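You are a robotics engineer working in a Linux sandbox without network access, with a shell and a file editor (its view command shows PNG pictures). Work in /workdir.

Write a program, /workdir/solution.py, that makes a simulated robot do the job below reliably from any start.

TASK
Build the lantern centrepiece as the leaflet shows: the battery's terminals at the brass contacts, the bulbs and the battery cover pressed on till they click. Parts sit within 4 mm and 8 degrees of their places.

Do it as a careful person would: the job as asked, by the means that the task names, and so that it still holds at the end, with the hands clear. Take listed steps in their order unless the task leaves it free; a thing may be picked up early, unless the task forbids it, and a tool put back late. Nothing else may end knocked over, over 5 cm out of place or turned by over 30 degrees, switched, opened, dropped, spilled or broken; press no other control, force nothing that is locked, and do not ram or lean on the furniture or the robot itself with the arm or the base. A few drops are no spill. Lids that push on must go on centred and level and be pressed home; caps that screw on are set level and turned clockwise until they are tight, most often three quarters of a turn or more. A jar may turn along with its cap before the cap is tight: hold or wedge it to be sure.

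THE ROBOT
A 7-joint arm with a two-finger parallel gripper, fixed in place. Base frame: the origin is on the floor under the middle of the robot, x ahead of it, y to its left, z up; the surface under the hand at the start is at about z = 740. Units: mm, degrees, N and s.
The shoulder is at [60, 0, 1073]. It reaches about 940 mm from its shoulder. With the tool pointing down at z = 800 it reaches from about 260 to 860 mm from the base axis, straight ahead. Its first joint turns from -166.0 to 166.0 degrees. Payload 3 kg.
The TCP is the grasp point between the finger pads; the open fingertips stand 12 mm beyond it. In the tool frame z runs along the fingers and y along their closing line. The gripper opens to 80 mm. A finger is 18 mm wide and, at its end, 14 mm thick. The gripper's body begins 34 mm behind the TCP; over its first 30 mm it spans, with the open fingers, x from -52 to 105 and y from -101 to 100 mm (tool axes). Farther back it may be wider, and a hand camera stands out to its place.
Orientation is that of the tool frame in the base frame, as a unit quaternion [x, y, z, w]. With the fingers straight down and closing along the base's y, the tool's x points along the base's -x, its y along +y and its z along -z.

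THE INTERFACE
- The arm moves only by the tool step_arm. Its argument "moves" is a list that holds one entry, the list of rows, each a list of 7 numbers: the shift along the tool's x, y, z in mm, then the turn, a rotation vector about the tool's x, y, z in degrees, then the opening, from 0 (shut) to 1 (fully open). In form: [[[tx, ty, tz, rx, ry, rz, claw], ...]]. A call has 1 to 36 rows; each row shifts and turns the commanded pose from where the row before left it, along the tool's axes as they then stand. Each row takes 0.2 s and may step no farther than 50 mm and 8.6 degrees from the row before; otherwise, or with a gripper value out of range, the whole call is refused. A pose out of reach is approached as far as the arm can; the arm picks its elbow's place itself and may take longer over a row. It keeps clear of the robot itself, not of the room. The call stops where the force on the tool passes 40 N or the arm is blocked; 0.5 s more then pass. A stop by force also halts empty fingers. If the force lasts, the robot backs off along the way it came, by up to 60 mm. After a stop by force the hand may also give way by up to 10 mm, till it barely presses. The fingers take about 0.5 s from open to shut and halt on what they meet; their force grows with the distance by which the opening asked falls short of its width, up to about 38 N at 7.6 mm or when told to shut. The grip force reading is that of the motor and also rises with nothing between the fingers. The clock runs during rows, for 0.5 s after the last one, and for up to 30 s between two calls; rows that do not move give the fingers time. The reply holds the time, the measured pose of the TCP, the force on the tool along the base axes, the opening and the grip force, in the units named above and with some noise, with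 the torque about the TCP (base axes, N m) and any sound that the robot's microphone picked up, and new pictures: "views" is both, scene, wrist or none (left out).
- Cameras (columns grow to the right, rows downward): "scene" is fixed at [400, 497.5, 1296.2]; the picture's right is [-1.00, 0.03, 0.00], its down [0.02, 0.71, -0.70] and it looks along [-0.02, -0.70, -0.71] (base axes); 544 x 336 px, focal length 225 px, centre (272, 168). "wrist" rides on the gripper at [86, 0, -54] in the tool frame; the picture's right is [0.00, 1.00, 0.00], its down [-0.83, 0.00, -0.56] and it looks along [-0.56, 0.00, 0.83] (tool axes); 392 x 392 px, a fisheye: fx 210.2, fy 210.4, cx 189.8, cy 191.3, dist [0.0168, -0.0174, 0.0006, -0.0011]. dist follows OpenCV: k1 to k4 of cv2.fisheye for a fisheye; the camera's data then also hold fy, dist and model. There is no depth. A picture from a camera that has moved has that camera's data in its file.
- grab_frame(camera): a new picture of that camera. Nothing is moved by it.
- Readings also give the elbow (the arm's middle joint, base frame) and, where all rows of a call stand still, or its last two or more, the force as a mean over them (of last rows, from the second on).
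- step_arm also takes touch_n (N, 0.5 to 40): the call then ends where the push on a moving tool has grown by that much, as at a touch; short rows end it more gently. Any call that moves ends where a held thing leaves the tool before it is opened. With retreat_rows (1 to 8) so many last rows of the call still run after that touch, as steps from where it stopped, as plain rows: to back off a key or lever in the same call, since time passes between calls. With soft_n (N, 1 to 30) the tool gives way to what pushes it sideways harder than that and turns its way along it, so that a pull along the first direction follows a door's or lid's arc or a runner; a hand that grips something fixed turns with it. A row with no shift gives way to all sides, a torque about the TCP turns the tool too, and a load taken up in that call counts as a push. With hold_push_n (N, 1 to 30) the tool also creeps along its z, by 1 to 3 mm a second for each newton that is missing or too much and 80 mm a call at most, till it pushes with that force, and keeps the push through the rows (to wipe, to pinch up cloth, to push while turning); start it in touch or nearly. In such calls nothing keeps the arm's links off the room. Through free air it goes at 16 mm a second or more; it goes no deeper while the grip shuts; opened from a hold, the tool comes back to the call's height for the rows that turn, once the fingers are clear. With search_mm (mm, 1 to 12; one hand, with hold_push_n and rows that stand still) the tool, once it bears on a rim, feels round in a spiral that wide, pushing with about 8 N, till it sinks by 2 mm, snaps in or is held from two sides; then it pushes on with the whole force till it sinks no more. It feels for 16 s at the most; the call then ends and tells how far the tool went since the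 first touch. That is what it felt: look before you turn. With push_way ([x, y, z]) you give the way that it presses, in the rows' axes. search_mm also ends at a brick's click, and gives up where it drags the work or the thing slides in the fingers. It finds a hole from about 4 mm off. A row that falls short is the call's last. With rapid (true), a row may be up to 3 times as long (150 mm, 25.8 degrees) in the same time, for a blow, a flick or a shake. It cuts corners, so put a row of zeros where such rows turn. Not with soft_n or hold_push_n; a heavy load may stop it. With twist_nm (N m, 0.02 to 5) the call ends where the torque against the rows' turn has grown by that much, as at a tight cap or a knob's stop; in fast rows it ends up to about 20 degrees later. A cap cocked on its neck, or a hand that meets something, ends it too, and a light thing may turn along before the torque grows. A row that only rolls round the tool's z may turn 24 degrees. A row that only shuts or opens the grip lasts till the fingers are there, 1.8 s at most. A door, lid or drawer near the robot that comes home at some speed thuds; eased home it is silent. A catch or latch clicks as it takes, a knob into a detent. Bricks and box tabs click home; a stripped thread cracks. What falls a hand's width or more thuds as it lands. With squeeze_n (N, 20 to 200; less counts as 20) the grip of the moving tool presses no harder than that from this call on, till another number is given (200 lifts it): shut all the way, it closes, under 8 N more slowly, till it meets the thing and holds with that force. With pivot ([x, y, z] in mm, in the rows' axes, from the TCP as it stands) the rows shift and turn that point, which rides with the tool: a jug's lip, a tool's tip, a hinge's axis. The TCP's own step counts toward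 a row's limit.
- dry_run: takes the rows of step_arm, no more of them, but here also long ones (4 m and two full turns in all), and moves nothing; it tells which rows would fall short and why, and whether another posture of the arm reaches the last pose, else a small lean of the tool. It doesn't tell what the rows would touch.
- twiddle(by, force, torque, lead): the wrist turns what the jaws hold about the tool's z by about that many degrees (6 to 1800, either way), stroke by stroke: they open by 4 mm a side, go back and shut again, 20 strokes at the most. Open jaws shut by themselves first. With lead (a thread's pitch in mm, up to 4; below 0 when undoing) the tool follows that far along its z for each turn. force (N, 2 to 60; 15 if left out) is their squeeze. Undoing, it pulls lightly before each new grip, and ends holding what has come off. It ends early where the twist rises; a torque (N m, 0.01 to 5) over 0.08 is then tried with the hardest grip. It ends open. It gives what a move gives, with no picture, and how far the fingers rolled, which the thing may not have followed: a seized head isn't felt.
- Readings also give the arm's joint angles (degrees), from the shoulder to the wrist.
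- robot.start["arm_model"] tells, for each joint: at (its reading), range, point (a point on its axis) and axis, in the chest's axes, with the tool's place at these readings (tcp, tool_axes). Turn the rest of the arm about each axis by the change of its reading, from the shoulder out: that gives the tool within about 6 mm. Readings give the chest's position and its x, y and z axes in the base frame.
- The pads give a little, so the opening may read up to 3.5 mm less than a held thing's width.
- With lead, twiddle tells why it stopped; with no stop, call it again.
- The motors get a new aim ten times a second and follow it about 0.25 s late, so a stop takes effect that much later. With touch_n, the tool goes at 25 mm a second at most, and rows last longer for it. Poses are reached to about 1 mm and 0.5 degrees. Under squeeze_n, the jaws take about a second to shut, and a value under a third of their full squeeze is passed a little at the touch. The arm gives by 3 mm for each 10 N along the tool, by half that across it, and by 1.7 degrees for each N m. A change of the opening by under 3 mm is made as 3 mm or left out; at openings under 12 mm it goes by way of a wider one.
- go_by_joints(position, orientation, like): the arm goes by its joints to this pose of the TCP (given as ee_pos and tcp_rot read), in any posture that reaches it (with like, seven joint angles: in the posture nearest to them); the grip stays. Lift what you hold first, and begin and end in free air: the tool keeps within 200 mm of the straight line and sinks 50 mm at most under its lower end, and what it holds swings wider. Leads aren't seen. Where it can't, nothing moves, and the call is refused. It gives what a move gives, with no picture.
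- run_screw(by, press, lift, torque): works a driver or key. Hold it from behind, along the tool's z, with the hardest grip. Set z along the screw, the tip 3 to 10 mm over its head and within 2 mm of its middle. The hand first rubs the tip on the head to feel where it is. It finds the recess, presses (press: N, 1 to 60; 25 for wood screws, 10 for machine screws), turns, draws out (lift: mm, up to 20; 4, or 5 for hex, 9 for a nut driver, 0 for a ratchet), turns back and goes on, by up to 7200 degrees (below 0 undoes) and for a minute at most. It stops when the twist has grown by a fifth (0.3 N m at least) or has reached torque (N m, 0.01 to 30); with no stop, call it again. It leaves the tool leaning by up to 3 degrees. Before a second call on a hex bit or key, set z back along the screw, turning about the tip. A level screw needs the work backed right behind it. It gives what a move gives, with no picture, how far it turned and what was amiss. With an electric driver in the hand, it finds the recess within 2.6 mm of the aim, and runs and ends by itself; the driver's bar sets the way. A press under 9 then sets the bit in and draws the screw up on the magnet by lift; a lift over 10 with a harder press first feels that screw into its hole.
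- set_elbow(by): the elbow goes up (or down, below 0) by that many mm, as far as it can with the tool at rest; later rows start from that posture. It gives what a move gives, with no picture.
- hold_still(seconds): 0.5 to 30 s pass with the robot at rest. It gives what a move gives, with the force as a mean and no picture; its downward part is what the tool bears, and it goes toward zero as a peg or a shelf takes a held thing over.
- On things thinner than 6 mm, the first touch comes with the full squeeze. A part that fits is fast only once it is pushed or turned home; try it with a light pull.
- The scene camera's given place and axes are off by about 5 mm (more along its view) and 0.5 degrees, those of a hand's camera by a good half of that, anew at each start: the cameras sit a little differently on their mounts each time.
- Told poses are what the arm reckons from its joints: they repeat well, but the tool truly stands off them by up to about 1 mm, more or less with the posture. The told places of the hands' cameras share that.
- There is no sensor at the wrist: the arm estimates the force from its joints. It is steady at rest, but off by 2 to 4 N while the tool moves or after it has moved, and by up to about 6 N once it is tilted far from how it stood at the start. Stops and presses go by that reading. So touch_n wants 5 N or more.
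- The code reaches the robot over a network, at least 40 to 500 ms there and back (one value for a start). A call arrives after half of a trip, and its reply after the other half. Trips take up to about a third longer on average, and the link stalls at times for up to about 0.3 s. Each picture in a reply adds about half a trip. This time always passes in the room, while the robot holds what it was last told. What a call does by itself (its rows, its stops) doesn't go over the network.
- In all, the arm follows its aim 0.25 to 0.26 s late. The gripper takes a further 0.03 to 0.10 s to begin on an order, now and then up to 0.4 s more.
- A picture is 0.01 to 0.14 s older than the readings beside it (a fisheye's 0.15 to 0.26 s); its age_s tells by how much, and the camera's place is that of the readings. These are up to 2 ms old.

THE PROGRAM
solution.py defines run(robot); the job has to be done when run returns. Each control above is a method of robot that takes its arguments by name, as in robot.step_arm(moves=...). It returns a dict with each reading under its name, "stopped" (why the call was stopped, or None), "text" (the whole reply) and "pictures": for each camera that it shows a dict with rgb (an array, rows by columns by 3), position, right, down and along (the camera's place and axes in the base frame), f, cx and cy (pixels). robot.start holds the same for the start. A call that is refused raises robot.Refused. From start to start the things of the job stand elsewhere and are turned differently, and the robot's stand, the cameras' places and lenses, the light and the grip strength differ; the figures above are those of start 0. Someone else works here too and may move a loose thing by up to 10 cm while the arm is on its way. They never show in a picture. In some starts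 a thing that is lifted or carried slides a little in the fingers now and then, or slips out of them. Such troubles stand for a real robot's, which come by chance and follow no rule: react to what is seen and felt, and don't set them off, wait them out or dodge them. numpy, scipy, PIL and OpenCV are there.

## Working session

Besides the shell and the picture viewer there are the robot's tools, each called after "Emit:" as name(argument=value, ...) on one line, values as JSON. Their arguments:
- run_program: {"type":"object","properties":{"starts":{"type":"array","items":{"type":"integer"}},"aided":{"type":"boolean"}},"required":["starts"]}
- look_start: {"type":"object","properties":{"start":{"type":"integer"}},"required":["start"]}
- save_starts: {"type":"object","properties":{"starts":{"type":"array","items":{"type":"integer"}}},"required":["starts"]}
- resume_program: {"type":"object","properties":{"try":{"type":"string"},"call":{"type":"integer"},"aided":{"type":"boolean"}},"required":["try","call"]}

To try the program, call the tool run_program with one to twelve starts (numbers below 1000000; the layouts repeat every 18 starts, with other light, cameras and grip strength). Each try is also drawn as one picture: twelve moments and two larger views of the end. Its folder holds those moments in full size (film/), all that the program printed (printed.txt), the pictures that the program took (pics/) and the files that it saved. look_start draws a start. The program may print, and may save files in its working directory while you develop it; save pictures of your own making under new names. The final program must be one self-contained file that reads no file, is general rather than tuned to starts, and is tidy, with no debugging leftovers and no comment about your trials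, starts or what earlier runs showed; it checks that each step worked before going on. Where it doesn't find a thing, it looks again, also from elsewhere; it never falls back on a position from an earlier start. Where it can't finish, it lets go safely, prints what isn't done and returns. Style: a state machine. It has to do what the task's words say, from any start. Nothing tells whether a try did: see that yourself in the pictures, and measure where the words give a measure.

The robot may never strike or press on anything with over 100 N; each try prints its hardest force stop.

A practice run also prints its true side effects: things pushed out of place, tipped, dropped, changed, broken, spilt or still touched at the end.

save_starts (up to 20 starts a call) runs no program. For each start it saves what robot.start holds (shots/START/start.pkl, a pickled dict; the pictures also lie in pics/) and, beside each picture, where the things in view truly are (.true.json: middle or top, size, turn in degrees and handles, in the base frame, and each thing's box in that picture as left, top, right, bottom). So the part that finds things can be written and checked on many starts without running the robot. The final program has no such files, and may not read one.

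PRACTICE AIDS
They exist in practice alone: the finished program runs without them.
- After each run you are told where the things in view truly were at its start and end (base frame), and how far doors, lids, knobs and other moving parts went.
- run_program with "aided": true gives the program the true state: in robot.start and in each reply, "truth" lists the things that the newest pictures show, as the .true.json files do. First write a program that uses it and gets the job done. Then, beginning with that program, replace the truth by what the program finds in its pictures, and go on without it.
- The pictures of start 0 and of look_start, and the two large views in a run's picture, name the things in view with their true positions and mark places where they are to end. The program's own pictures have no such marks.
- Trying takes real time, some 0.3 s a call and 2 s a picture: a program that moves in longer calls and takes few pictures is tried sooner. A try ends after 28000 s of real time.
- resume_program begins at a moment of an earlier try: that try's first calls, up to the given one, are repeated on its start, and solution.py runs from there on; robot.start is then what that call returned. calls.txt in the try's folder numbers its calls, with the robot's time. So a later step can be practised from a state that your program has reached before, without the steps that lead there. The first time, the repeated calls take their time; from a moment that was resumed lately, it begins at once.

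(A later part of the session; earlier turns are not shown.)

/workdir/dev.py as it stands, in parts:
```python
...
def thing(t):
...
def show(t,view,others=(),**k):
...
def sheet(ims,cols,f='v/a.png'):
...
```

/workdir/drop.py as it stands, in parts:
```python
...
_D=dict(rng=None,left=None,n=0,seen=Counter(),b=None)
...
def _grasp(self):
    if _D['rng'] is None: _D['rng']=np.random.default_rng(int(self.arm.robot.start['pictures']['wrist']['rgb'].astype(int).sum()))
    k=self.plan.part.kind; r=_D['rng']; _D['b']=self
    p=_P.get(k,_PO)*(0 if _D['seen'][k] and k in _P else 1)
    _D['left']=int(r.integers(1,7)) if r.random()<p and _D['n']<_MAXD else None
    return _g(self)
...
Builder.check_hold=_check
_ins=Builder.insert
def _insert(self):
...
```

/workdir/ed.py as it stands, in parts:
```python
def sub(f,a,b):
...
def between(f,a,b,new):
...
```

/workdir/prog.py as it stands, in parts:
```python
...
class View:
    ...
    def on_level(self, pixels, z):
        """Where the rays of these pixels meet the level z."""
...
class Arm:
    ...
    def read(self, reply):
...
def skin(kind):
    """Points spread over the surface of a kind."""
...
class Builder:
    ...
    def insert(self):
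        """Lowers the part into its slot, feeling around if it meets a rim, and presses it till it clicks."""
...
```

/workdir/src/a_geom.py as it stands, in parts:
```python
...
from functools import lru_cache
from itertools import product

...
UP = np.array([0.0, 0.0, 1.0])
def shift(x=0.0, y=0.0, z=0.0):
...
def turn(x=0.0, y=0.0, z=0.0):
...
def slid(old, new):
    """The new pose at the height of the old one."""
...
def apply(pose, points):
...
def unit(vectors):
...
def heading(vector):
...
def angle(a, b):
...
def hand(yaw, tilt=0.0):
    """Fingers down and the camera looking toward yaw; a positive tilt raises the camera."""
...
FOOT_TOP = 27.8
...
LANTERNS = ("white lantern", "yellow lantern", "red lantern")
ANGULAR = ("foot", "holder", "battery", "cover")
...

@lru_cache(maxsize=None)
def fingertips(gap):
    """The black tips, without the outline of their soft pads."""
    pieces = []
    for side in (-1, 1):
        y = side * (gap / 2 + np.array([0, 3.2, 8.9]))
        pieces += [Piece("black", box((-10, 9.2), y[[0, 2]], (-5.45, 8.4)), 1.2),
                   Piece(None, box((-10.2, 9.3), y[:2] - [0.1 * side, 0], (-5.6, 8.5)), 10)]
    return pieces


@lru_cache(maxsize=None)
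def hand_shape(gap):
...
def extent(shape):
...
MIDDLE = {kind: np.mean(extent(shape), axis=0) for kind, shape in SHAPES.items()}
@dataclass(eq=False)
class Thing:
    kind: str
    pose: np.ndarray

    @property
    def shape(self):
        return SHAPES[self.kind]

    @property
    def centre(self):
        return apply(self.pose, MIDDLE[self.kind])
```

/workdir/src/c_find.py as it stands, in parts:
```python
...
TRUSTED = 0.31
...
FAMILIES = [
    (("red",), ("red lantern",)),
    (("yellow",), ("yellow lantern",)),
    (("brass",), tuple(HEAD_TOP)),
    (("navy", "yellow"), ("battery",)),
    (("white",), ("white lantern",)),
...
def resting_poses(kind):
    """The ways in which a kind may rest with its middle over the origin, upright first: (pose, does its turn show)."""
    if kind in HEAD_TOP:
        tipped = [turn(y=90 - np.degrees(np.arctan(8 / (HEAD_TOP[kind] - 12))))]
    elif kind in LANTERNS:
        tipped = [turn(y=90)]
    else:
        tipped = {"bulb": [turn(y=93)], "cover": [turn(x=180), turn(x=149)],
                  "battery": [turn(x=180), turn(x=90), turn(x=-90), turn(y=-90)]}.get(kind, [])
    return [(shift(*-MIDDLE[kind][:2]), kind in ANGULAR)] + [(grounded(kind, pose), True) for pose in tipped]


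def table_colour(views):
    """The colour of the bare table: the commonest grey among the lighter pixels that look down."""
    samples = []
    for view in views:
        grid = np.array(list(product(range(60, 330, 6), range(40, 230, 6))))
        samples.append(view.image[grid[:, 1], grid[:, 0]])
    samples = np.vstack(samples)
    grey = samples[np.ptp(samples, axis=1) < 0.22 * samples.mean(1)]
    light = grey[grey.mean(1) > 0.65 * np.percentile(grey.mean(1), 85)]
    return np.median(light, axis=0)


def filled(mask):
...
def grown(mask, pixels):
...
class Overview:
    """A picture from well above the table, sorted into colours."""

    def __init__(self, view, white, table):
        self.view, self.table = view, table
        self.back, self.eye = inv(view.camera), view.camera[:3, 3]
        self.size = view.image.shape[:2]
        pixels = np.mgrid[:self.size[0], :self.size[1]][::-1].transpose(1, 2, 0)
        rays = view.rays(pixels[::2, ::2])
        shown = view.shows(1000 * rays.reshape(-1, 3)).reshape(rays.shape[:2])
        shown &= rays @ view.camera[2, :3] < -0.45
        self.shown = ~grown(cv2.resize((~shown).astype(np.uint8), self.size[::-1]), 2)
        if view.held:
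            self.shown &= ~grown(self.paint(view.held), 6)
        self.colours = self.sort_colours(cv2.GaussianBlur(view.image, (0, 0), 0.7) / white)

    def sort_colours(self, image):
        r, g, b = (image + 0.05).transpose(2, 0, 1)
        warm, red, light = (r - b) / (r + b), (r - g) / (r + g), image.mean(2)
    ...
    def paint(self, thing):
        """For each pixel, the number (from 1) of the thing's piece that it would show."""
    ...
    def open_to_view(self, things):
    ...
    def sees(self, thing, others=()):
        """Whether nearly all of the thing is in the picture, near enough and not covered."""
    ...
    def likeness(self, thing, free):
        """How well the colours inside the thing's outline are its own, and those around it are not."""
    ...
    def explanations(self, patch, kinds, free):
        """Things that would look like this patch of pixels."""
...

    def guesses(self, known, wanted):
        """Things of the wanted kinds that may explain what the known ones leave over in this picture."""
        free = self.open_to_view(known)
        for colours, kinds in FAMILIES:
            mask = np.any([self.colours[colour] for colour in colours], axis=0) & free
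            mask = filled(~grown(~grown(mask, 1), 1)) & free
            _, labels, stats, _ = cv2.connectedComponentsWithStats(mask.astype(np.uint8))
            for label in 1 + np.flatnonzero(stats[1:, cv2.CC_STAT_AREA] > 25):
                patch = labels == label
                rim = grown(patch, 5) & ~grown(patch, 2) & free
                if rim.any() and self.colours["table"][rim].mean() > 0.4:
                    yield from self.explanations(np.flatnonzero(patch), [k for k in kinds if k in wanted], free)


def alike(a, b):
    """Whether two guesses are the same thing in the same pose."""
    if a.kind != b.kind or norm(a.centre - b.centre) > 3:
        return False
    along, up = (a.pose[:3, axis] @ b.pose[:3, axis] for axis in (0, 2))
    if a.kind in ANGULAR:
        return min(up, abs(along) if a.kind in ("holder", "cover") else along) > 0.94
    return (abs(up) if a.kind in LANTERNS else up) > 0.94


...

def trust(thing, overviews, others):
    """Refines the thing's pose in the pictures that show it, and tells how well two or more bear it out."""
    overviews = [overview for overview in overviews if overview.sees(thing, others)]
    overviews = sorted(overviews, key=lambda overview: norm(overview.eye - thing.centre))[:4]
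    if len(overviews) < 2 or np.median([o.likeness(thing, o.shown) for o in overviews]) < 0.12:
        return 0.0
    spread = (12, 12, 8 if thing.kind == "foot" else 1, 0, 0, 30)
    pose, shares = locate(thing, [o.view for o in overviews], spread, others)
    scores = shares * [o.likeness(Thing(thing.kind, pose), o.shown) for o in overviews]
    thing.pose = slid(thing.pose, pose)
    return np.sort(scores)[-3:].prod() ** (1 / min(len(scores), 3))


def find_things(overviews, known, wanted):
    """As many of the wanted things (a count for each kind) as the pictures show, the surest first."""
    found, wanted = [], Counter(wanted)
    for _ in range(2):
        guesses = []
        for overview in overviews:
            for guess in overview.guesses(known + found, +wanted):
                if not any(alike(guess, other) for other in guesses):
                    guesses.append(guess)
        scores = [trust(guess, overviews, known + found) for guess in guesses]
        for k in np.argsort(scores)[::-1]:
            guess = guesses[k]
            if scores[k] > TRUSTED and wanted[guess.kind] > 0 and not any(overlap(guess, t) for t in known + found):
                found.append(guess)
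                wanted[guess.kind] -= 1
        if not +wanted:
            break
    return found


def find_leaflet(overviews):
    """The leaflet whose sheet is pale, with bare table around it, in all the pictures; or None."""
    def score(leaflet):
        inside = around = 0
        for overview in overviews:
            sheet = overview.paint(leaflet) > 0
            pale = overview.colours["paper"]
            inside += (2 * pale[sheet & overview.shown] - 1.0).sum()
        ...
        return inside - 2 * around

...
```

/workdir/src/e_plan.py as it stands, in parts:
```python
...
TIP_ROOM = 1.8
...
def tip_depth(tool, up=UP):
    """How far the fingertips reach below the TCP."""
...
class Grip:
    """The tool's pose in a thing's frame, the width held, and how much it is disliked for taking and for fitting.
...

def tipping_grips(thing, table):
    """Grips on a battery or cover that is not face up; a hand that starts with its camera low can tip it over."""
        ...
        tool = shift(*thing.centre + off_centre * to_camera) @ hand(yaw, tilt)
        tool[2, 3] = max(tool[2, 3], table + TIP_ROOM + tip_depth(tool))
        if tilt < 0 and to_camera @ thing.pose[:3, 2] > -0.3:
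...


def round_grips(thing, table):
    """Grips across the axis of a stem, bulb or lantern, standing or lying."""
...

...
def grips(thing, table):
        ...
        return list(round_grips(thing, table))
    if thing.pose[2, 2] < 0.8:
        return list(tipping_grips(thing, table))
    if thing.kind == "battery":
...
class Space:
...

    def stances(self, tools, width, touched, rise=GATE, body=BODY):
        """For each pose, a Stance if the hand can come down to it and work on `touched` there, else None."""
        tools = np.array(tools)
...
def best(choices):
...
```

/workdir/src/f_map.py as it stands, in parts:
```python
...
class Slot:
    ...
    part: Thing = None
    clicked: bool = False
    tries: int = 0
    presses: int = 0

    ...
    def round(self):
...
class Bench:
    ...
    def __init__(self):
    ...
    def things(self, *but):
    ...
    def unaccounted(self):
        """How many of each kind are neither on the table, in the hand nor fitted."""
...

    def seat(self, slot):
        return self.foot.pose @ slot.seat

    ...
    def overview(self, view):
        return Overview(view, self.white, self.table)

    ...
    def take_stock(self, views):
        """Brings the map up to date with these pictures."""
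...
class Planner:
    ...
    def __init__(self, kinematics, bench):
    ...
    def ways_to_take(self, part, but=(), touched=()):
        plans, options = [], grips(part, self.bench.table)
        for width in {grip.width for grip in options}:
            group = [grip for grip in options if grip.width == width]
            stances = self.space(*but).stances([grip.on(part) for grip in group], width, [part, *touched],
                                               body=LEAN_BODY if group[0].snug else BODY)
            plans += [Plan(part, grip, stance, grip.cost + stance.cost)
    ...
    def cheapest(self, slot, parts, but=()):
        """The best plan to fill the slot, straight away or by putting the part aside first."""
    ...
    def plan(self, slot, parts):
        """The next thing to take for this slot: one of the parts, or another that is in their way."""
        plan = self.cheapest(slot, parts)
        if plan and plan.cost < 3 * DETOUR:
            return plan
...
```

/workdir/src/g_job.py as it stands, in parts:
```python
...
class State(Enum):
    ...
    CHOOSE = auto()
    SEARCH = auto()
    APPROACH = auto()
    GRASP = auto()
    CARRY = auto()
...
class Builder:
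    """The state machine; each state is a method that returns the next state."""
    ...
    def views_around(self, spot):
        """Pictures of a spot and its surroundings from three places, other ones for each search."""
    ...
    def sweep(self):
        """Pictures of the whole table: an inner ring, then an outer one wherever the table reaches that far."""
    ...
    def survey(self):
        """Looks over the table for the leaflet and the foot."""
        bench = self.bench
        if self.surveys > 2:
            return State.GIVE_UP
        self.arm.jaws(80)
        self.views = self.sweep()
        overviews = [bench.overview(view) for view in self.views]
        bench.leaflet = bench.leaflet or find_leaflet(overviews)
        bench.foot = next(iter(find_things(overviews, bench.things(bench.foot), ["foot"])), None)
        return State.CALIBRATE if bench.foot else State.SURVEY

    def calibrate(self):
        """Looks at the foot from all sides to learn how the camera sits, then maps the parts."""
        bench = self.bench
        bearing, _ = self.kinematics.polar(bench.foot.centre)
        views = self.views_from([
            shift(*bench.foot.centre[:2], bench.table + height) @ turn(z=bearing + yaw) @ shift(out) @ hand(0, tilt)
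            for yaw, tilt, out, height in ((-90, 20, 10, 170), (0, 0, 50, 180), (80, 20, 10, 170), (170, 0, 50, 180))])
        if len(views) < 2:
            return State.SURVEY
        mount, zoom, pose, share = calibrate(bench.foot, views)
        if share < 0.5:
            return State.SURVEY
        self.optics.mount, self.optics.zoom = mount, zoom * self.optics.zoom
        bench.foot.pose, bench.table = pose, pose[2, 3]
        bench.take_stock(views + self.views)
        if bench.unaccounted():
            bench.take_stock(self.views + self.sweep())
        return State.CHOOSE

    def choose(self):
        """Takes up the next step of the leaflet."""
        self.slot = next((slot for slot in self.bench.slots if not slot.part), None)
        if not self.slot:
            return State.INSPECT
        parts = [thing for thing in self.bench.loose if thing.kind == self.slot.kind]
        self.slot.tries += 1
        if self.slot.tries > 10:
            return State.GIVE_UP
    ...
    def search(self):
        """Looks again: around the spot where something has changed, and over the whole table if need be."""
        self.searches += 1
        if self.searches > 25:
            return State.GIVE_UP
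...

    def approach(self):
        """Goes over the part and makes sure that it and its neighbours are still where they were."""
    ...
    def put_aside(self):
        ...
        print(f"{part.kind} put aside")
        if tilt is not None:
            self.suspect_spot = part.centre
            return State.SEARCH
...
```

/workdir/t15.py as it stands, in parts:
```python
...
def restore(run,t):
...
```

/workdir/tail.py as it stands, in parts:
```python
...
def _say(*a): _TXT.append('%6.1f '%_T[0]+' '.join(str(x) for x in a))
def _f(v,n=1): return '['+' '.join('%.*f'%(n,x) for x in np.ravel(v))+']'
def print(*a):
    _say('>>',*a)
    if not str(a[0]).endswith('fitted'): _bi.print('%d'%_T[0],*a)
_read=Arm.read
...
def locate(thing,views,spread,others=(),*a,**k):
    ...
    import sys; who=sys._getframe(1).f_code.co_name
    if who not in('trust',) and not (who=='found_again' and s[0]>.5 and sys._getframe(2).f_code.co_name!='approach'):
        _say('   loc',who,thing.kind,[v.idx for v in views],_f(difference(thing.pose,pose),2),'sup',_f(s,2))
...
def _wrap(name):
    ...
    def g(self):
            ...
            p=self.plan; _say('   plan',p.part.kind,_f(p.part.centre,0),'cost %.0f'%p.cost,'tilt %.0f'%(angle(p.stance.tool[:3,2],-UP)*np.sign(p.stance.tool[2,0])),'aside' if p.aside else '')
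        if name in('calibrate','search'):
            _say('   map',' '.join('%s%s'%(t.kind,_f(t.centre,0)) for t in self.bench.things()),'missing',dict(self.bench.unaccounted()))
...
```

View /workdir/v/a.png

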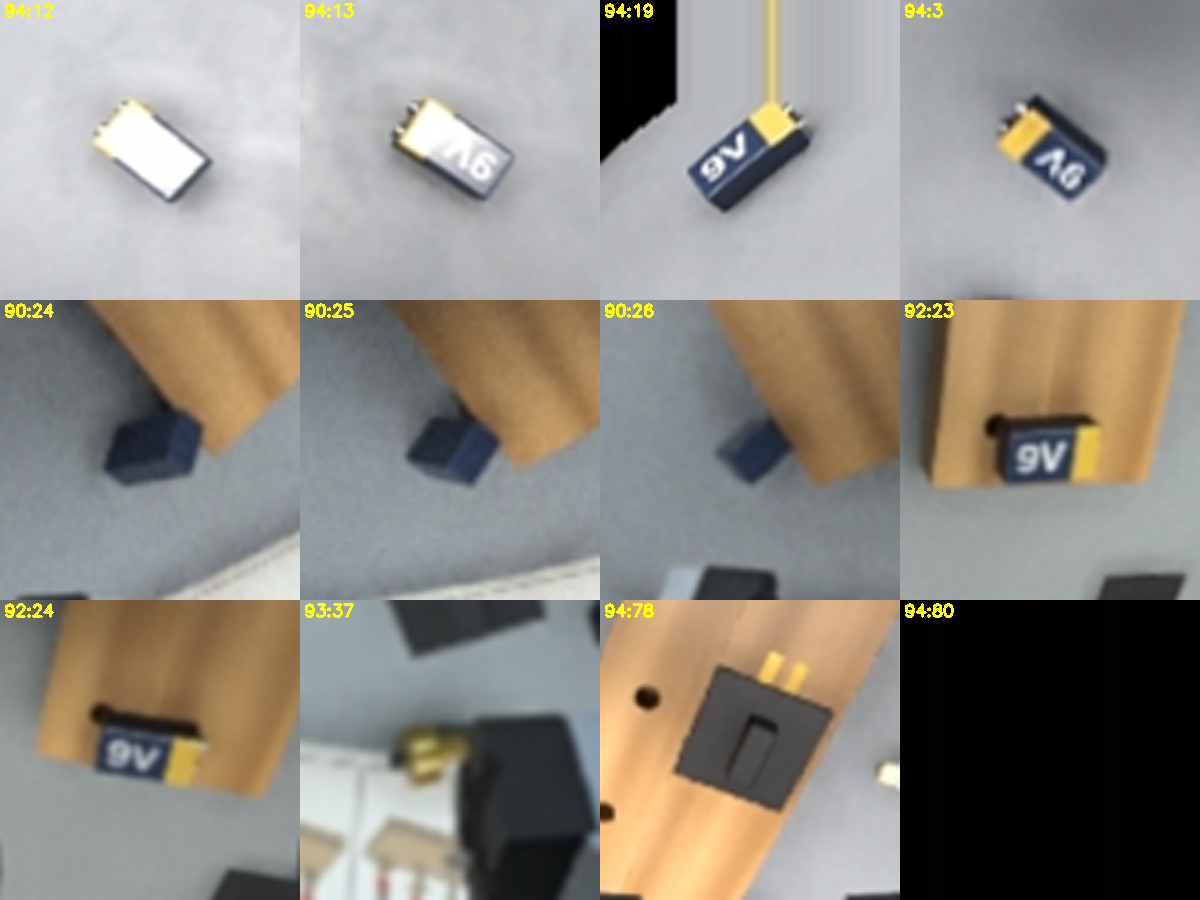

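```bash
cd /workdir && rm -rf src_v3 && cp -r src src_v3 && cat > /tmp/e.py <<'E'
import sys; sys.path.insert(0,'/workdir')
from ed import *
sub('a_geom.py','from itertools import product','from itertools import combinations, product')
f='c_find.py'
sub(f,'turn(x=-90), turn(y=-90)]}','turn(x=-90), turn(y=-90), turn(y=90)]}')
sub(f,'''def table_colour(views):''','''@lru_cache(maxsize=None)
def any_poses(kind):
    """Poses of a kind around the origin that come near every way in which it may be turned."""
    poses = []
    for lean in range(0, 181, 30):
        rolls = range(0, 180 if kind == "cover" else 360, 30) if kind in ANGULAR and lean % 180 else [0]
        yaws = range(0, 360, 30) if kind in ANGULAR or lean % 180 else [0]
        poses += [turn(z=yaw) @ turn(y=lean) @ turn(z=roll) for yaw, roll in product(yaws, rolls)]
    return [pose @ shift(*-skin(kind).mean(0)) for pose in poses]


def table_colour(views):''')
sub(f,'''    def __init__(self, view, white, table):
        self.view, self.table''','''    def __init__(self, view, white, table, foot=None):
        self.view, self.table''')
sub(f,'''0.7) / white)
''','''0.7) / white)
        if foot:
            self.colours["brass"] &= ~(self.colours["wood"] & grown(self.paint(foot), 2))
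''')
between(f,'    def guesses(self, known, wanted):','def alike(a, b):','''    def patches(self, colours, free):
        """The connected patches of these colours, as masks."""
        mask = np.any([self.colours[colour] for colour in colours], axis=0) & free
        mask = filled(~grown(~grown(mask, 1), 1)) & free
        _, labels, stats, _ = cv2.connectedComponentsWithStats(mask.astype(np.uint8))
        return [labels == label for label in 1 + np.flatnonzero(stats[1:, cv2.CC_STAT_AREA] > 25)]

    def guesses(self, known, wanted):
        """Things of the wanted kinds, resting on the table, that may explain what the known ones leave over."""
        free = self.open_to_view(known)
        for colours, kinds in FAMILIES:
            for patch in self.patches(colours, free):
                rim = grown(patch, 5) & ~grown(patch, 2) & free
                if rim.any() and self.colours["table"][rim].mean() > 0.4:
                    yield from self.explanations(np.flatnonzero(patch), [k for k in kinds if k in wanted], free)

    def stray_rays(self, kind, known):
        """Directions from the eye to unexplained patches, even on the foot, of the kind's colour and about its size."""
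        colours = next(colours for colours, kinds in FAMILIES if kind in kinds)
        free = self.open_to_view([thing for thing in known if thing.kind not in ("foot", "battery")])
        for patch in self.patches(colours, free):
            spot = self.view.on_level(np.argwhere(patch).mean(0)[::-1], self.table + 20)
            if 0.25 < patch.sum() / max(np.count_nonzero(self.paint(Thing(kind, shift(*spot - MIDDLE[kind])))), 1) < 3:
                yield unit(spot - self.eye)


''')
between(f,'def trust(thing, overviews, others):','def find_things(','''def borne_out(thing, overviews, others, spread):
    """The thing's pose refined in these pictures, and how well the best three bear it out."""
    pose, shares = locate(thing, [overview.view for overview in overviews], spread, others)
    scores = shares * [overview.likeness(Thing(thing.kind, pose), overview.shown) for overview in overviews]
    return pose, np.sort(scores)[-3:].prod() ** (1 / min(len(scores), 3))


def trust(thing, overviews, others):
    """Refines the thing's place in the pictures that show it, and tells how well two or more bear it out."""
    overviews = [overview for overview in overviews if overview.sees(thing, others)]
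    overviews = sorted(overviews, key=lambda overview: norm(overview.eye - thing.centre))[:6]
    looks = np.array([overview.likeness(thing, overview.shown) for overview in overviews])
    clearest = np.argsort(-looks)[:4]
    if len(overviews) < 2 or np.median(looks[clearest]) < 0.12:
        return 0.0
    spread = (12, 12, 8 if thing.kind == "foot" else 1, 0, 0, 30)
    pose, score = borne_out(thing, [overviews[k] for k in clearest], others, spread)
    thing.pose = slid(thing.pose, pose)
    return score


''')
sub(f,'''def find_leaflet(overviews):''','''def stray_spots(kind, overviews, known):
    """Places where the rays to unexplained patches of this kind meet, the best attested first."""
    rays = [(overview.eye, ray) for overview in overviews for ray in overview.stray_rays(kind, known)]
    spots = np.zeros((0, 3))
    for (eye, ray), (other_eye, other_ray) in combinations(rays, 2):
        along = np.linalg.lstsq(np.c_[ray, -other_ray], other_eye - eye, rcond=None)[0]
        ends = eye + along[0] * ray, other_eye + along[1] * other_ray
        if angle(ray, other_ray) > 12 and norm(ends[0] - ends[1]) < 8 and -5 < ends[0][2] - overviews[0].table < 150:
            spots = np.vstack([spots, np.mean(ends, axis=0)])
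    while len(spots):
        apart = norm(spots[:, None] - spots, axis=2)
        thickest = apart[(apart < 12).sum(1).argmax()]
        yield spots[thickest < 12].mean(0)
        spots = spots[thickest > 30]


def find_stray(kind, spot, overviews, known):
    """A thing of this kind that lies near the spot at any height and lean, or None."""
    if len(overviews) < 2:
        return None
    spot = next((better for better in stray_spots(kind, overviews, known) if norm(better - spot) < 25), spot)
    guesses = [Thing(kind, shift(*spot) @ pose) for pose in any_poses(kind)]
    guesses.sort(key=lambda guess: -sum(overview.likeness(guess, overview.shown) for overview in overviews))
    for count in (24, 6):
        found = sorted((borne_out(guess, overviews, known, (8, 8, 8, 25, 25, 25)) for guess in guesses[:count]),
                       key=lambda entry: -entry[1])
        guesses = [Thing(kind, pose) for pose, _ in found]
    return guesses[0] if found[0][1] > 0.8 * TRUSTED else None


def find_leaflet(overviews):''')
sub('f_map.py','return Overview(view, self.white, self.table)','return Overview(view, self.white, self.table, self.foot)')
E
python3 /tmp/e.py && ./build.sh tail.py drop.py && cat > t43.py <<'E'
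"""t43.py RUN:t:kind:views ... : stray finder offline"""
from t15 import *
ims=[]
for a in sys.argv[1:]:
    r,t,kind,vs=a.split(':'); kind=kind.replace('_',' '); b,D=restore(r,float(t)); B=b.bench; B.held=None; B.loose=[x for x in B.loose if x.kind!=kind or kind=='bulb' or 'stem' in kind or 'lantern' in kind]
    V=[D['V'][int(i)] for i in vs.split(',')]; O=[B.overview(v) for v in V]; t0=time.time(); S=list(stray_spots(kind,O,B.things())); print(a,np.round(S),'%.1fs'%(time.time()-t0))
    print('  truth',[(t['centre'],t['yaw'],t['tilt']) for v in V[:1] for t in v['truth'] if thing(t).kind==kind])
    for s in S[:2]:
        t0=time.time(); x=find_stray(kind,s,O,B.things())
        if x:
            print('  ',x.centre,'up',x.pose[2,:3],'score %.2f'%borne_out(x,O,B.things(),(1,1,1,1,1,1))[1],'%.1fs'%(time.time()-t0)); ims+=[show(x,v,B.things(),size=200) for v in V[:3]]
        else: print('   none')
if ims: sheet(ims,6)
E
export OMP_NUM_THREADS=1 OPENBLAS_NUM_THREADS=1; python3 t43.py 022_start90:135:battery:24,25,26 022_start92:142:battery:23,24,25 022_start94:442:cover:77,78,79 022_start93:244:short_stem:36,37,38
```

```text
022_start90:135:battery:24,25,26 [[ 715. -126.  765.]] 0.0sTraceback (most recent call last):
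  File "/workdir/t43.py", line 7, in <module>
    print('  truth',[(t['centre'],t['yaw'],t['tilt']) for v in V[:1] for t in v['truth'] if thing(t).kind==kind])
                                                                              ~^^^^^^^^^
TypeError: 'View' object is not subscriptable
```

```bash
cd /workdir && sed -i "s/v\['truth'\]/v.truth/" t43.py && export OMP_NUM_THREADS=1 OPENBLAS_NUM_THREADS=1; python3 t43.py 022_start90:135:battery:24,25,26 022_start92:142:battery:23,24,25 022_start94:442:cover:77,78,79 022_start93:244:short_stem:36,37,38
```

```text
022_start90:135:battery:24,25,26 [[ 715. -126.  765.]] 0.0s
  truth [([714.0, -127.0, 765.0], -54.0, 87)]
   [ 714.34 -126.18  764.79] up [-0.77 -0.63  0.04] score 0.69 2.2s
022_start92:142:battery:23,24,25 [[611.  99. 781.]] 0.0s
  truth [([611.0, 99.0, 776.0], 90.0, 0)]
   [610.19  97.78 774.95] up [-0.   -0.01  1.  ] score 0.51 2.1s
022_start94:442:cover:77,78,79 [[439. 175. 777.]] 0.0s
  truth []
   [441.13 173.45 764.18] up [-0.01 -0.01 -1.  ] score 0.58 1.8s
022_start93:244:short_stem:36,37,38 [[579. 122. 764.]
 [929. 319. 739.]] 0.0s
  truth [([606.0, 574.0, 769.0], -60.0, 0), ([925.0, 309.0, 751.0], -140.0, 78)]
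   none
   [930.51 317.49 750.03] up [-0.84 -0.28 -0.47] score 0.31 1.6s
```

View /workdir/v/a.png

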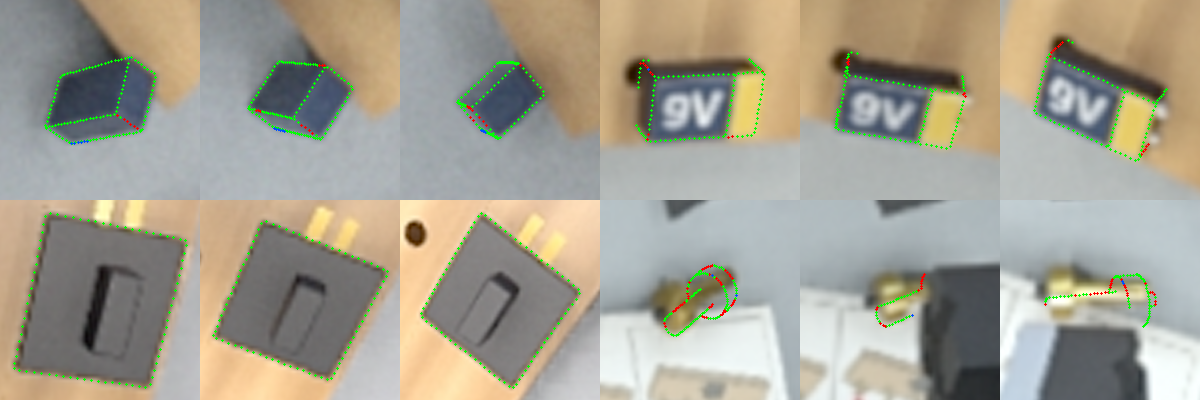

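```bash
cd /workdir && cat > /tmp/e.py <<'E'
import sys; sys.path.insert(0,'/workdir')
from ed import *
f='a_geom.py'
sub(f,'from itertools import combinations, product','from itertools import combinations, islice, product')
sub(f,'''class Thing:
    kind: str
    pose: np.ndarray
''','''class Thing:
    """Something in the room; a stray one has fallen somewhere, and its pose is known only roughly."""
    kind: str
    pose: np.ndarray
    stray: bool = False
''')
sub(f,'''        return apply(self.pose, MIDDLE[self.kind])
''','''        return apply(self.pose, MIDDLE[self.kind])


def floor_under(points, foot):
    """The height of the foot's top or of the table, whichever is under each point."""
    local = apply(inv(foot.pose), points)[..., :2]
    return foot.pose[2, 3] + FOOT_TOP * (abs(local) < extent(foot.shape)[1][:2] - 3).all(-1)
''')
f='c_find.py'
sub(f,'for lean in range(0, 181, 30):','for lean in range(0, 91 if kind in LANTERNS else 181, 30):')
between(f,'def find_stray(kind, spot, overviews, known):','def find_leaflet(','''def find_stray(kind, spot, overviews, known, foot):
    """A thing of this kind that lies near the spot at any height and lean, or None."""
    def merit(entry):
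        """Poses that neither float nor sink in are preferred."""
        points = apply(entry[0], skin(kind))
        return entry[1] * (1 if -4 < (points[:, 2] - floor_under(points, foot)).min() < 6 else 0.6)

    if len(overviews) < 2:
        return None
    spot = next((better for better in stray_spots(kind, overviews, known) if norm(better - spot) < 25), spot)
    guesses = [Thing(kind, shift(*spot) @ pose) for pose in any_poses(kind)]
    guesses.sort(key=lambda guess: -sum(overview.likeness(guess, overview.shown) for overview in overviews))
    for count in (30, 6):
        found = [borne_out(guess, overviews, known, (8, 8, 8, 25, 25, 25)) for guess in guesses[:count]]
        found.sort(key=merit, reverse=True)
        guesses = [Thing(kind, pose, stray=True) for pose, _ in found]
    return guesses[0] if found[0][1] > 0.8 * TRUSTED else None


''')
f='e_plan.py'
between(f,'def tipping_grips(thing, table):','def round_grips(','''def tipping_grips(thing, floor):
    """Grips on a battery or cover that is not level and face up; tilting the hand then tips it toward that."""
    widths, steepest = ((59.5, 57.5, 17), 78) if thing.kind == "cover" else ((47, 26, 16), 50)
    face = thing.pose[:3, 2]
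    for axis, half_turn, tilt in product(range(3), (90, -90), (-28, -22, -10, 0, 20, 40)):
        slope, yaw = abs(thing.pose[2, axis]), heading(thing.pose[:3, axis]) + half_turn
        to_camera = hand(yaw)[:3, 0]
        righting = (heading([face[2], face @ to_camera]) + 140) % 360 - 140 if axis < 2 else 0
        off_centre = 18 if thing.kind == "cover" and righting > 60 else 0
        tool = shift(*thing.centre + off_centre * to_camera) @ hand(yaw, tilt)
        tool[2, 3] = max(tool[2, 3], floor + TIP_ROOM + tip_depth(tool))
        set_down = np.clip(tilt + righting, -28, steepest)
        cost = abs(tilt + righting - set_down) / 3 + abs(tilt) / 10 + 30 * slope + (0, 4, 60)[axis]
        if slope < 0.5:
            yield Grip(inv(thing.pose) @ tool, widths[axis], cost, np.inf, set_down=set_down)


''')
s=open('/workdir/src/e_plan.py').read(); i=s.index('def round_grips('); j=s.index('@lru_cache(maxsize=None)\ndef skin')
t=s[i:j].replace('table)','floor)').replace('table + TIP_ROOM','floor + TIP_ROOM').replace('if thing.pose[2, 2] < 0.8:\n        return list(tipping','if thing.pose[2, 2] < 0.985:\n        return list(tipping')
open('/workdir/src/e_plan.py','w').write(s[:i]+t+s[j:])
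f='f_map.py'
sub(f,'''    clicked: bool = False
''','''    clicked: bool = False
    adopted: bool = False
''')
sub(f,'''    def seat(self, slot):
''','''    def missing_parts(self):
        return self.unaccounted() - Counter(["holder"])

    def adopt(self):
        """Counts a loose part that lies in its place as fitted, and gives that slot; else None.

        A cover that has not clicked is better taken off and set on anew.
        """
        for slot, thing in product(self.slots, self.loose):
            if thing.kind != slot.kind or slot.part or slot.adopted or slot.kind == "cover" and not slot.clicked:
                continue
            seated = Thing(slot.kind, self.seat(slot))
            if alike(Thing(thing.kind, slid(seated.pose, thing.pose)), seated, 5) and norm(thing.centre - seated.centre) < 15:
                self.loose.remove(thing)
                slot.part, slot.adopted, slot.presses = seated, True, 0
                return slot
        return None

    def seat(self, slot):
''')
sub('c_find.py','''def alike(a, b):
    """Whether two guesses are the same thing in the same pose."""
    if a.kind != b.kind or norm(a.centre - b.centre) > 3:''','''def alike(a, b, within=3):
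    """Whether two guesses are the same thing in the same pose."""
    if a.kind != b.kind or norm(a.centre - b.centre) > within:''')
sub(f,'''            if alike(Thing(thing.kind, slid(seated.pose, thing.pose)), seated, 5) and norm(thing.centre - seated.centre) < 15:
''','''            if alike(thing, seated, 15) and norm((thing.centre - seated.centre)[:2]) < 5:
''')
sub(f,'''        plans, options = [], grips(part, self.bench.table)
''','''        floor = floor_under(part.centre, self.bench.foot)
        touched = [part, *touched] + ([self.bench.foot] if floor > self.bench.table + 1 else [])
        plans, options = [], grips(part, floor)
''')
sub(f,'width, [part, *touched],\n','width, touched,\n')
sub(f,'''        """The next thing to take for this slot: one of the parts, or another that is in their way."""
        plan = self.cheapest(slot, parts)
''','''        """The next thing to take for this slot: a stray, one of the parts, or another that is in their way."""
        stray = best(sum((self.ways_to_take(thing) for thing in self.bench.loose if thing.stray), []))
        if stray:
            return replace(stray, aside=True)
        plan = self.cheapest(slot, parts)
''')
f='g_job.py'
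sub(f,'''    SEARCH = auto()
''','''    SEARCH = auto()
    TRACK_DOWN = auto()
''')
sub(f,'if self.slot.tries > 10:','if self.slot.tries > 14:')
between(f,'''        self.searches += 1
''','    def approach(self):','''        bench = self.bench
        self.searches += 1
        if self.searches > 30:
            return State.GIVE_UP
        self.views = []
        if self.suspect_spot is not None:
            self.views, self.suspect_spot = self.views_around(self.suspect_spot), None
            bench.take_stock(self.views)
        if not self.views or bench.missing_parts():
            self.views += self.sweep()
            bench.take_stock(self.views)
        if bench.held:
            return State.PUT_ASIDE if self.plan.aside else State.CARRY
        return State.TRACK_DOWN if bench.missing_parts() else State.CHOOSE

    def track_down(self):
        """Looks closely at unexplained patches, for parts that have fallen on, into or against the foot."""
        bench = self.bench
        overviews = [bench.overview(view) for view in self.views]
        for kind in bench.missing_parts():
            for spot in islice(stray_spots(kind, overviews, bench.things()), 3):
                close = [bench.overview(view) for view in self.views_around(spot)]
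                stray = find_stray(kind, spot, close, bench.things(), bench.foot)
                if stray:
                    bench.loose.append(stray)
                    break
        slot = bench.adopt()
        if not slot:
            return State.CHOOSE
        print(f"the {slot.kind} lies in its place")
        self.slot = slot
        return State.CHECK

''')
sub(f,'''        if tilt is not None:
            self.suspect_spot''','''        if tilt is not None or self.plan.part.stray:
            self.suspect_spot''')
E
python3 /tmp/e.py && sed -i "s/    if not str(a\[0\]).endswith('fitted')/    if not str(a[0]).endswith('fitted') or 'Not done' in str(a[0])/; s/if name in('calibrate','search'):/if name in('calibrate','search','track_down'):/; s/if who not in('trust',) and/if who not in('trust','borne_out') and/" tail.py && cat >> tail.py <<'E'

_fs=find_stray
def find_stray(kind,spot,O,known,foot):
    x=_fs(kind,spot,O,known,foot)
    tr=[(t['centre'],t['tilt']) for t in (O[0].view.truth or [] if O else []) if norm(np.array(t['centre'])-spot)<40]
    _say('   stray',kind,_f(spot,0),[o.view.idx for o in O],x and (_f(x.centre),'tilt %.0f'%angle(x.pose[:3,2],UP),'score %.2f'%borne_out(x,O,known,(1,)*6)[1]),'truth',tr)
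    return x
E
sed -i 's/x=find_stray(kind,s,O,B.things())/x=find_stray(kind,s,O,B.things(),B.foot)/' t43.py
python3 - <<'E'
s=open('/workdir/drop.py').read()
s=s.replace("r.integers(1,7)","r.choice([2,3,4,5,6,7,8,9,10,11])")
s=s[:s.index('_ins=Builder.insert')]+'''_ins=Builder.try_to_seat
def _seat(self,*a):
    if _D['left'] is not None: _D['left']=1
    return _ins(self,*a)
Builder.try_to_seat=_seat
_pa=Builder.put_aside
def _put(self):
    _D['left']=None; return _pa(self)
Builder.put_aside=_put
'''
open('/workdir/drop.py','w').write(s)
E
./build.sh tail.py drop.py; export OMP_NUM_THREADS=1 OPENBLAS_NUM_THREADS=1; python3 t43.py 022_start90:135:battery:24,25,26 022_start92:142:battery:23,24,25 022_start94:442:cover:77,78,79; sed -n '/^def round_grips/,/^@lru/p' src/e_plan.py | grep -n "table\|floor"
```

```text
022_start90:135:battery:24,25,26 [[ 715. -126.  765.]] 0.0s
  truth [([714.0, -127.0, 765.0], -54.0, 87)]
   [ 714.34 -126.18  764.79] up [-0.77 -0.63  0.04] score 0.69 2.6s
022_start92:142:battery:23,24,25 [[611.  99. 781.]] 0.0s
  truth [([611.0, 99.0, 776.0], 90.0, 0)]
   [610.19  97.78 774.95] up [-0.   -0.01  1.  ] score 0.51 2.5s
022_start94:442:cover:77,78,79 [[439. 175. 777.]] 0.0s
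  truth []
   [441.08 173.4  778.43] up [0.01 0.   1.  ] score 0.51 2.1s
1:def round_grips(thing, floor):
24:            tool[2, 3] = max(tool[2, 3], floor + TIP_ROOM + tip_depth(tool))
32:            tool[2, 3] = floor + TIP_ROOM + tip_depth(tool)
36:def reaching_grips(thing, floor):
37:    """Grips on a far lantern with one finger behind it and one before it, as deep as the table allows."""
40:        short = (floor + TIP_ROOM - lowest(tool[None], finger_boxes(50, 56))[0]) / -tool[2, 2]
44:def grips(thing, floor):
46:        return [*round_grips(thing, floor), *reaching_grips(thing, floor)]
48:        return list(round_grips(thing, floor))
50:        return list(tipping_grips(thing, floor))
```

Emit:
run_program(starts=[90,92,95,96], aided=true)

```text
start 90: the program ran to its end; ended at 1962 s after 1711 calls; force stops 0; side effects: none; picture: runs/023_start90/film.png
truly, at the start (base frame, mm): oak centrepiece foot middle [552.0, -107.0, 754.0], turned 22.0 degrees; short stem middle [470.0, 43.0, 769.0], turned 165.0 degrees; small white lantern middle [669.0, -479.0, 763.0], turned 95.0 degrees; medium stem middle [548.0, 126.0, 781.0], turned 84.0 degrees; small yellow lantern middle [528.0, -299.0, 763.0], turned 146.0 degrees; long stem middle [806.0, 295.0, 794.0], turned -37.0 degrees; small red lantern middle [615.0, -321.0, 763.0], turned 90.0 degrees; medium stem middle [540.0, 247.0, 781.0], turned -90.0 degrees; small yellow lantern middle [786.0, -303.0, 763.0], turned 155.0 degrees; short stem middle [474.0, 159.0, 769.0], turned -131.0 degrees; small white lantern middle [491.0, -442.0, 763.0], turned -42.0 degrees; block battery middle [775.0, -148.0, 748.0], turned -107.0 degrees; lantern bulb middle [631.0, 60.0,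 748.0], turned 38.0 degrees; lantern bulb middle [598.0, 290.0, 748.0], turned 164.0 degrees; lantern bulb middle [450.0, 366.0, 748.0], turned 177.0 degrees; lantern bulb middle [663.0, 268.0, 748.0], turned -72.0 degrees
truly, at the end (base frame, mm): oak centrepiece foot middle [553.0, -107.0, 754.0], turned 22.0 degrees; small white lantern middle [669.0, -479.0, 763.0], turned 95.0 degrees; small yellow lantern middle [528.0, -299.0, 763.0], turned 146.0 degrees; long stem middle [542.0, -78.0, 802.0], turned -87.0 degrees; small red lantern middle [615.0, -321.0, 763.0], turned 90.0 degrees; medium stem middle [607.0, -53.0, 789.0], turned -131.0 degrees; small yellow lantern middle [786.0, -303.0, 763.0], turned 155.0 degrees; short stem middle [672.0, -26.0, 777.0], turned 59.0 degrees; small white lantern middle [491.0, -442.0, 763.0], turned -42.0 degrees; battery cover middle [561.0, -128.0, 776.0], turned -158.0 degrees
128 TEST DROP battery [561 -128 796]
131 insert: the battery is no longer between the fingers
223 the battery is not where it was seen
344 battery put aside
415 TEST DROP cover [560 -128 800]
417 insert: the cover is no longer between the fingers
541 cover put aside
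616 the short stem has slid in the fingers
816 TEST DROP bulb [409 -139 867]
819 carry: the bulb is no longer between the fingers
1036 bulb put aside
1117 bulb put aside
1134 TEST DROP bulb [550 117 869]
1136 grasp: the bulb is no longer between the fingers
1961 Not done: bulb not fitted, white lantern not fitted, white lantern not fitted, yellow lantern not fitted, yellow lantern not fitted, red lantern not fitted

start 92: the program ran to its end; ended at 1856 s after 1372 calls; force stops 0; side effects: none; picture: runs/023_start92/film.png
truly, at the start (base frame, mm): oak centrepiece foot middle [465.0, 116.0, 754.0], turned 176.0 degrees; short stem middle [676.0, 282.0, 769.0], turned -126.0 degrees; small white lantern middle [649.0, -253.0, 763.0], turned -128.0 degrees; medium stem middle [733.0, 296.0, 781.0], turned 180.0 degrees; small yellow lantern middle [525.0, -28.0, 763.0], turned 180.0 degrees; long stem middle [518.0, 611.0, 794.0], turned -114.0 degrees; small red lantern middle [600.0, -54.0, 763.0], turned 90.0 degrees; medium stem middle [819.0, 443.0, 781.0], turned 178.0 degrees; small yellow lantern middle [674.0, -136.0, 763.0], turned -59.0 degrees; short stem middle [516.0, 243.0, 769.0], turned -139.0 degrees; small white lantern middle [447.0, -225.0, 763.0], turned 38.0 degrees; block battery middle [727.0, 18.0, 748.0], turned 2.0 degrees; lantern bulb middle [609.0, 239.0, 748.0], turned 20.0 degrees; lantern bulb middle [432.0, 373.0, 748.0], turned 26.0 degrees; lantern bulb middle [496.0, 457.0, 748.0], turned 19.0 degrees; lantern bulb middle [572.0, 343.0, 748.0], turned -165.0 degrees
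truly, at the end (base frame, mm): oak centrepiece foot middle [465.0, 116.0, 754.0], turned 176.0 degrees; small white lantern middle [649.0, -253.0, 763.0], turned -128.0 degrees; medium stem middle [584.0, 350.0, 751.0], turned 116.0 degrees; medium stem middle [393.0, 90.0, 789.0], turned -2.0 degrees; short stem middle [323.0, 95.0, 777.0], turned -135.0 degrees; lantern bulb middle [541.0, 330.0, 757.0], turned -68.0 degrees; lantern bulb middle [323.0, 95.0, 813.0], turned 87.0 degrees; lantern bulb middle [393.0, 343.0, 748.0], turned 89.0 degrees; lantern bulb middle [657.0, 487.0, 748.0], turned 8.0 degrees; battery cover middle [466.0, 138.0, 776.0], turned 176.0 degrees; stem holder middle [720.0, 460.0, 750.0], turned -90.0 degrees
139 TEST DROP battery [467 138 795]
141 insert: the battery is no longer between the fingers
233 the battery lies in its place
282 medium stem put aside
308 TEST DROP cover [466 138 832]
311 carry: the cover is no longer between the fingers
440 cover put aside
779 pressing the bulb home
887 TEST DROP bulb [536 73 858]
890 insert: the bulb is no longer between the fingers
1089 the bulb does not go in
1106 bulb put aside
1114 the bulb is not where it was seen
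1246 bulb put aside
1276 grasp: the fingers did not close on the bulb
1302 grasp: the hand was stopped: stopped in row 6: the force on the tool changed by as much as was asked; the commanded pose now lies on the row's line, as far along as the tool got
1332 grasp: the fingers did not close on the bulb
1351 the bulb is not where it was seen
1381 grasp: the fingers did not close on the bulb
1500 insert: the medium stem is not seen in its hole
1519 insert: the medium stem is not seen in its hole
1539 insert: the medium stem is not seen in its hole
1560 insert: the medium stem is not seen in its hole
1578 insert: the medium stem is not seen in its hole
1598 insert: the medium stem is not seen in its hole
1617 insert: the medium stem is not seen in its hole
1637 insert: the medium stem is not seen in its hole
1655 insert: the medium stem is not seen in its hole
1675 insert: the medium stem is not seen in its hole
1693 insert: the medium stem is not seen in its hole
1714 insert: the medium stem is not seen in its hole
1734 insert: the medium stem is not seen in its hole
1753 insert: the medium stem is not seen in its hole
1771 insert: the medium stem is not seen in its hole
1791 insert: the medium stem is not seen in its hole
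1812 insert: the medium stem is not seen in its hole
1831 insert: the medium stem is not seen in its hole
1852 bulb put aside
1855 Not done: bulb not fitted, bulb not fitted, bulb not fitted, white lantern not fitted, white lantern not fitted, yellow lantern not fitted, yellow lantern not fitted, red lantern not fitted

start 95: the program ran to its end; ended at 673 s after 495 calls; force stops 0; side effects: none; picture: runs/023_start95/film.png
truly, at the start (base frame, mm): oak centrepiece foot middle [541.0, 136.0, 754.0], turned -87.0 degrees; short stem middle [462.0, 404.0, 769.0], turned -8.0 degrees; small white lantern middle [560.0, -202.0, 763.0], turned 174.0 degrees; medium stem middle [556.0, 448.0, 781.0], turned -174.0 degrees; small yellow lantern middle [565.0, -99.0, 763.0], turned -108.0 degrees; long stem middle [799.0, 506.0, 794.0], turned 129.0 degrees; small red lantern middle [669.0, 12.0, 763.0], turned -177.0 degrees; medium stem middle [620.0, 551.0, 781.0], turned 11.0 degrees; small yellow lantern middle [806.0, -95.0, 763.0], turned -75.0 degrees; short stem middle [739.0, 285.0, 769.0], turned -43.0 degrees; small white lantern middle [652.0, -276.0, 763.0], turned -108.0 degrees; block battery middle [749.0, 16.0, 748.0], turned -17.0 degrees; lantern bulb middle [620.0, 383.0, 754.0], turned 91.0 degrees; lantern bulb middle [518.0, 517.0, 748.0], turned 12.0 degrees; lantern bulb middle [566.0, 627.0, 748.0], turned 85.0 degrees; lantern bulb middle [578.0, 372.0, 748.0], turned -176.0 degrees
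truly, at the end (base frame, mm): oak centrepiece foot middle [541.0, 136.0, 754.0], turned -87.0 degrees; short stem middle [462.0, 404.0, 769.0], turned -8.0 degrees; small white lantern middle [560.0, -202.0, 763.0], turned 174.0 degrees; medium stem middle [556.0, 448.0, 781.0], turned -174.0 degrees; small yellow lantern middle [565.0, -99.0, 763.0], turned -108.0 degrees; long stem middle [799.0, 506.0, 794.0], turned 129.0 degrees; small red lantern middle [669.0, 12.0, 763.0], turned -177.0 degrees; medium stem middle [620.0, 551.0, 781.0], turned 11.0 degrees; small yellow lantern middle [806.0, -95.0, 763.0], turned -75.0 degrees; short stem middle [739.0, 285.0, 769.0], turned -43.0 degrees; small white lantern middle [652.0, -276.0, 763.0], turned -108.0 degrees; block battery middle [518.0, 134.0, 756.0], turned -87.0 degrees; lantern bulb middle [620.0, 383.0, 754.0], turned 91.0 degrees; lantern bulb middle [578.0, 372.0, 748.0], turned -176.0 degrees; battery cover middle [730.0, 104.0, 750.0], turned 21.0 degrees; stem holder middle [720.0, 460.0, 750.0], turned -90.0 degrees
135 TEST DROP battery [518 134 790]
138 insert: the battery is no longer between the fingers
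242 grasp: the fingers did not close on the battery
271 grasp: the fingers did not close on the battery
293 the battery is not where it was seen
317 grasp: the fingers did not close on the battery
348 grasp: the fingers did not close on the battery
378 grasp: the fingers did not close on the battery
405 grasp: the fingers did not close on the battery
434 grasp: the fingers did not close on the battery
464 grasp: the fingers did not close on the battery
491 grasp: the fingers did not close on the battery
522 grasp: the fingers did not close on the battery
552 grasp: the fingers did not close on the battery
656 grasp: the fingers did not close on the battery
673 Not done: battery not fitted, cover not fitted, short stem not fitted, short stem not fitted, medium stem not fitted, medium stem not fitted, long stem not fitted, bulb not fitted, bulb not fitted, bulb not fitted, bulb not fitted, bulb not fitted, white lantern not fitted, white lantern not fitted, yellow lantern not fitted, yellow lantern not fitted, red lantern not fitted

start 96: the program ran to its end; ended at 2057 s after 1819 calls; force stops 0; side effects: none; picture: runs/023_start96/film.png
truly, at the start (base frame, mm): oak centrepiece foot middle [465.0, 148.0, 754.0], turned -170.0 degrees; short stem middle [547.0, 575.0, 769.0], turned -169.0 degrees; small white lantern middle [671.0, -205.0, 763.0], turned 29.0 degrees; medium stem middle [676.0, 143.0, 781.0], turned 101.0 degrees; small yellow lantern middle [413.0, -20.0, 763.0], turned -115.0 degrees; long stem middle [584.0, 486.0, 794.0], turned 80.0 degrees; small red lantern middle [520.0, -56.0, 763.0], turned -20.0 degrees; medium stem middle [616.0, 592.0, 781.0], turned 51.0 degrees; small yellow lantern middle [678.0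, -50.0, 763.0], turned -84.0 degrees; short stem middle [778.0, 328.0, 769.0], turned 172.0 degrees; small white lantern middle [605.0, -54.0, 763.0], turned 92.0 degrees; block battery middle [724.0, 83.0, 748.0], turned -3.0 degrees; lantern bulb middle [459.0, 271.0, 748.0], turned -126.0 degrees; lantern bulb middle [579.0, 312.0, 748.0], turned 95.0 degrees; lantern bulb middle [492.0, 356.0, 748.0], turned 116.0 degrees; lantern bulb middle [521.0, 294.0, 748.0], turned -179.0 degrees
truly, at the end (base frame, mm): oak centrepiece foot middle [465.0, 148.0, 754.0], turned -170.0 degrees; small white lantern middle [332.0, 92.0, 821.0], turned -83.0 degrees; medium stem middle [539.0, 130.0, 789.0], turned 105.0 degrees; small yellow lantern middle [401.0, 106.0, 846.0], turned -146.0 degrees; long stem middle [471.0, 118.0, 802.0], turned 60.0 degrees; small red lantern middle [470.0, 119.0, 871.0], turned -7.0 degrees; medium stem middle [401.0, 106.0, 789.0], turned -59.0 degrees; small yellow lantern middle [540.0, 130.0, 846.0], turned -65.0 degrees; small white lantern middle [608.0, 143.0, 821.0], turned 107.0 degrees; battery cover middle [461.0, 170.0, 776.0], turned -169.0 degrees
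118 grasp: the battery is no longer between the fingers
159 TEST DROP battery [460 171 791]
162 insert: the battery is no longer between the fingers
244 the battery lies in its place
275 TEST DROP cover [461 171 835]
278 carry: the cover is no longer between the fingers
390 cover put aside
586 TEST DROP medium stem [401 106 842]
589 insert: the medium stem is no longer between the fingers
755 the medium stem has slid in the fingers
771 medium stem put aside
1057 TEST DROP bulb [461 274 925]
1060 carry: the bulb is no longer between the fingers
1283 TEST DROP red lantern [471 119 904]
1288 insert: the red lantern is no longer between the fingers
2057 Not done: red lantern not fitted
```

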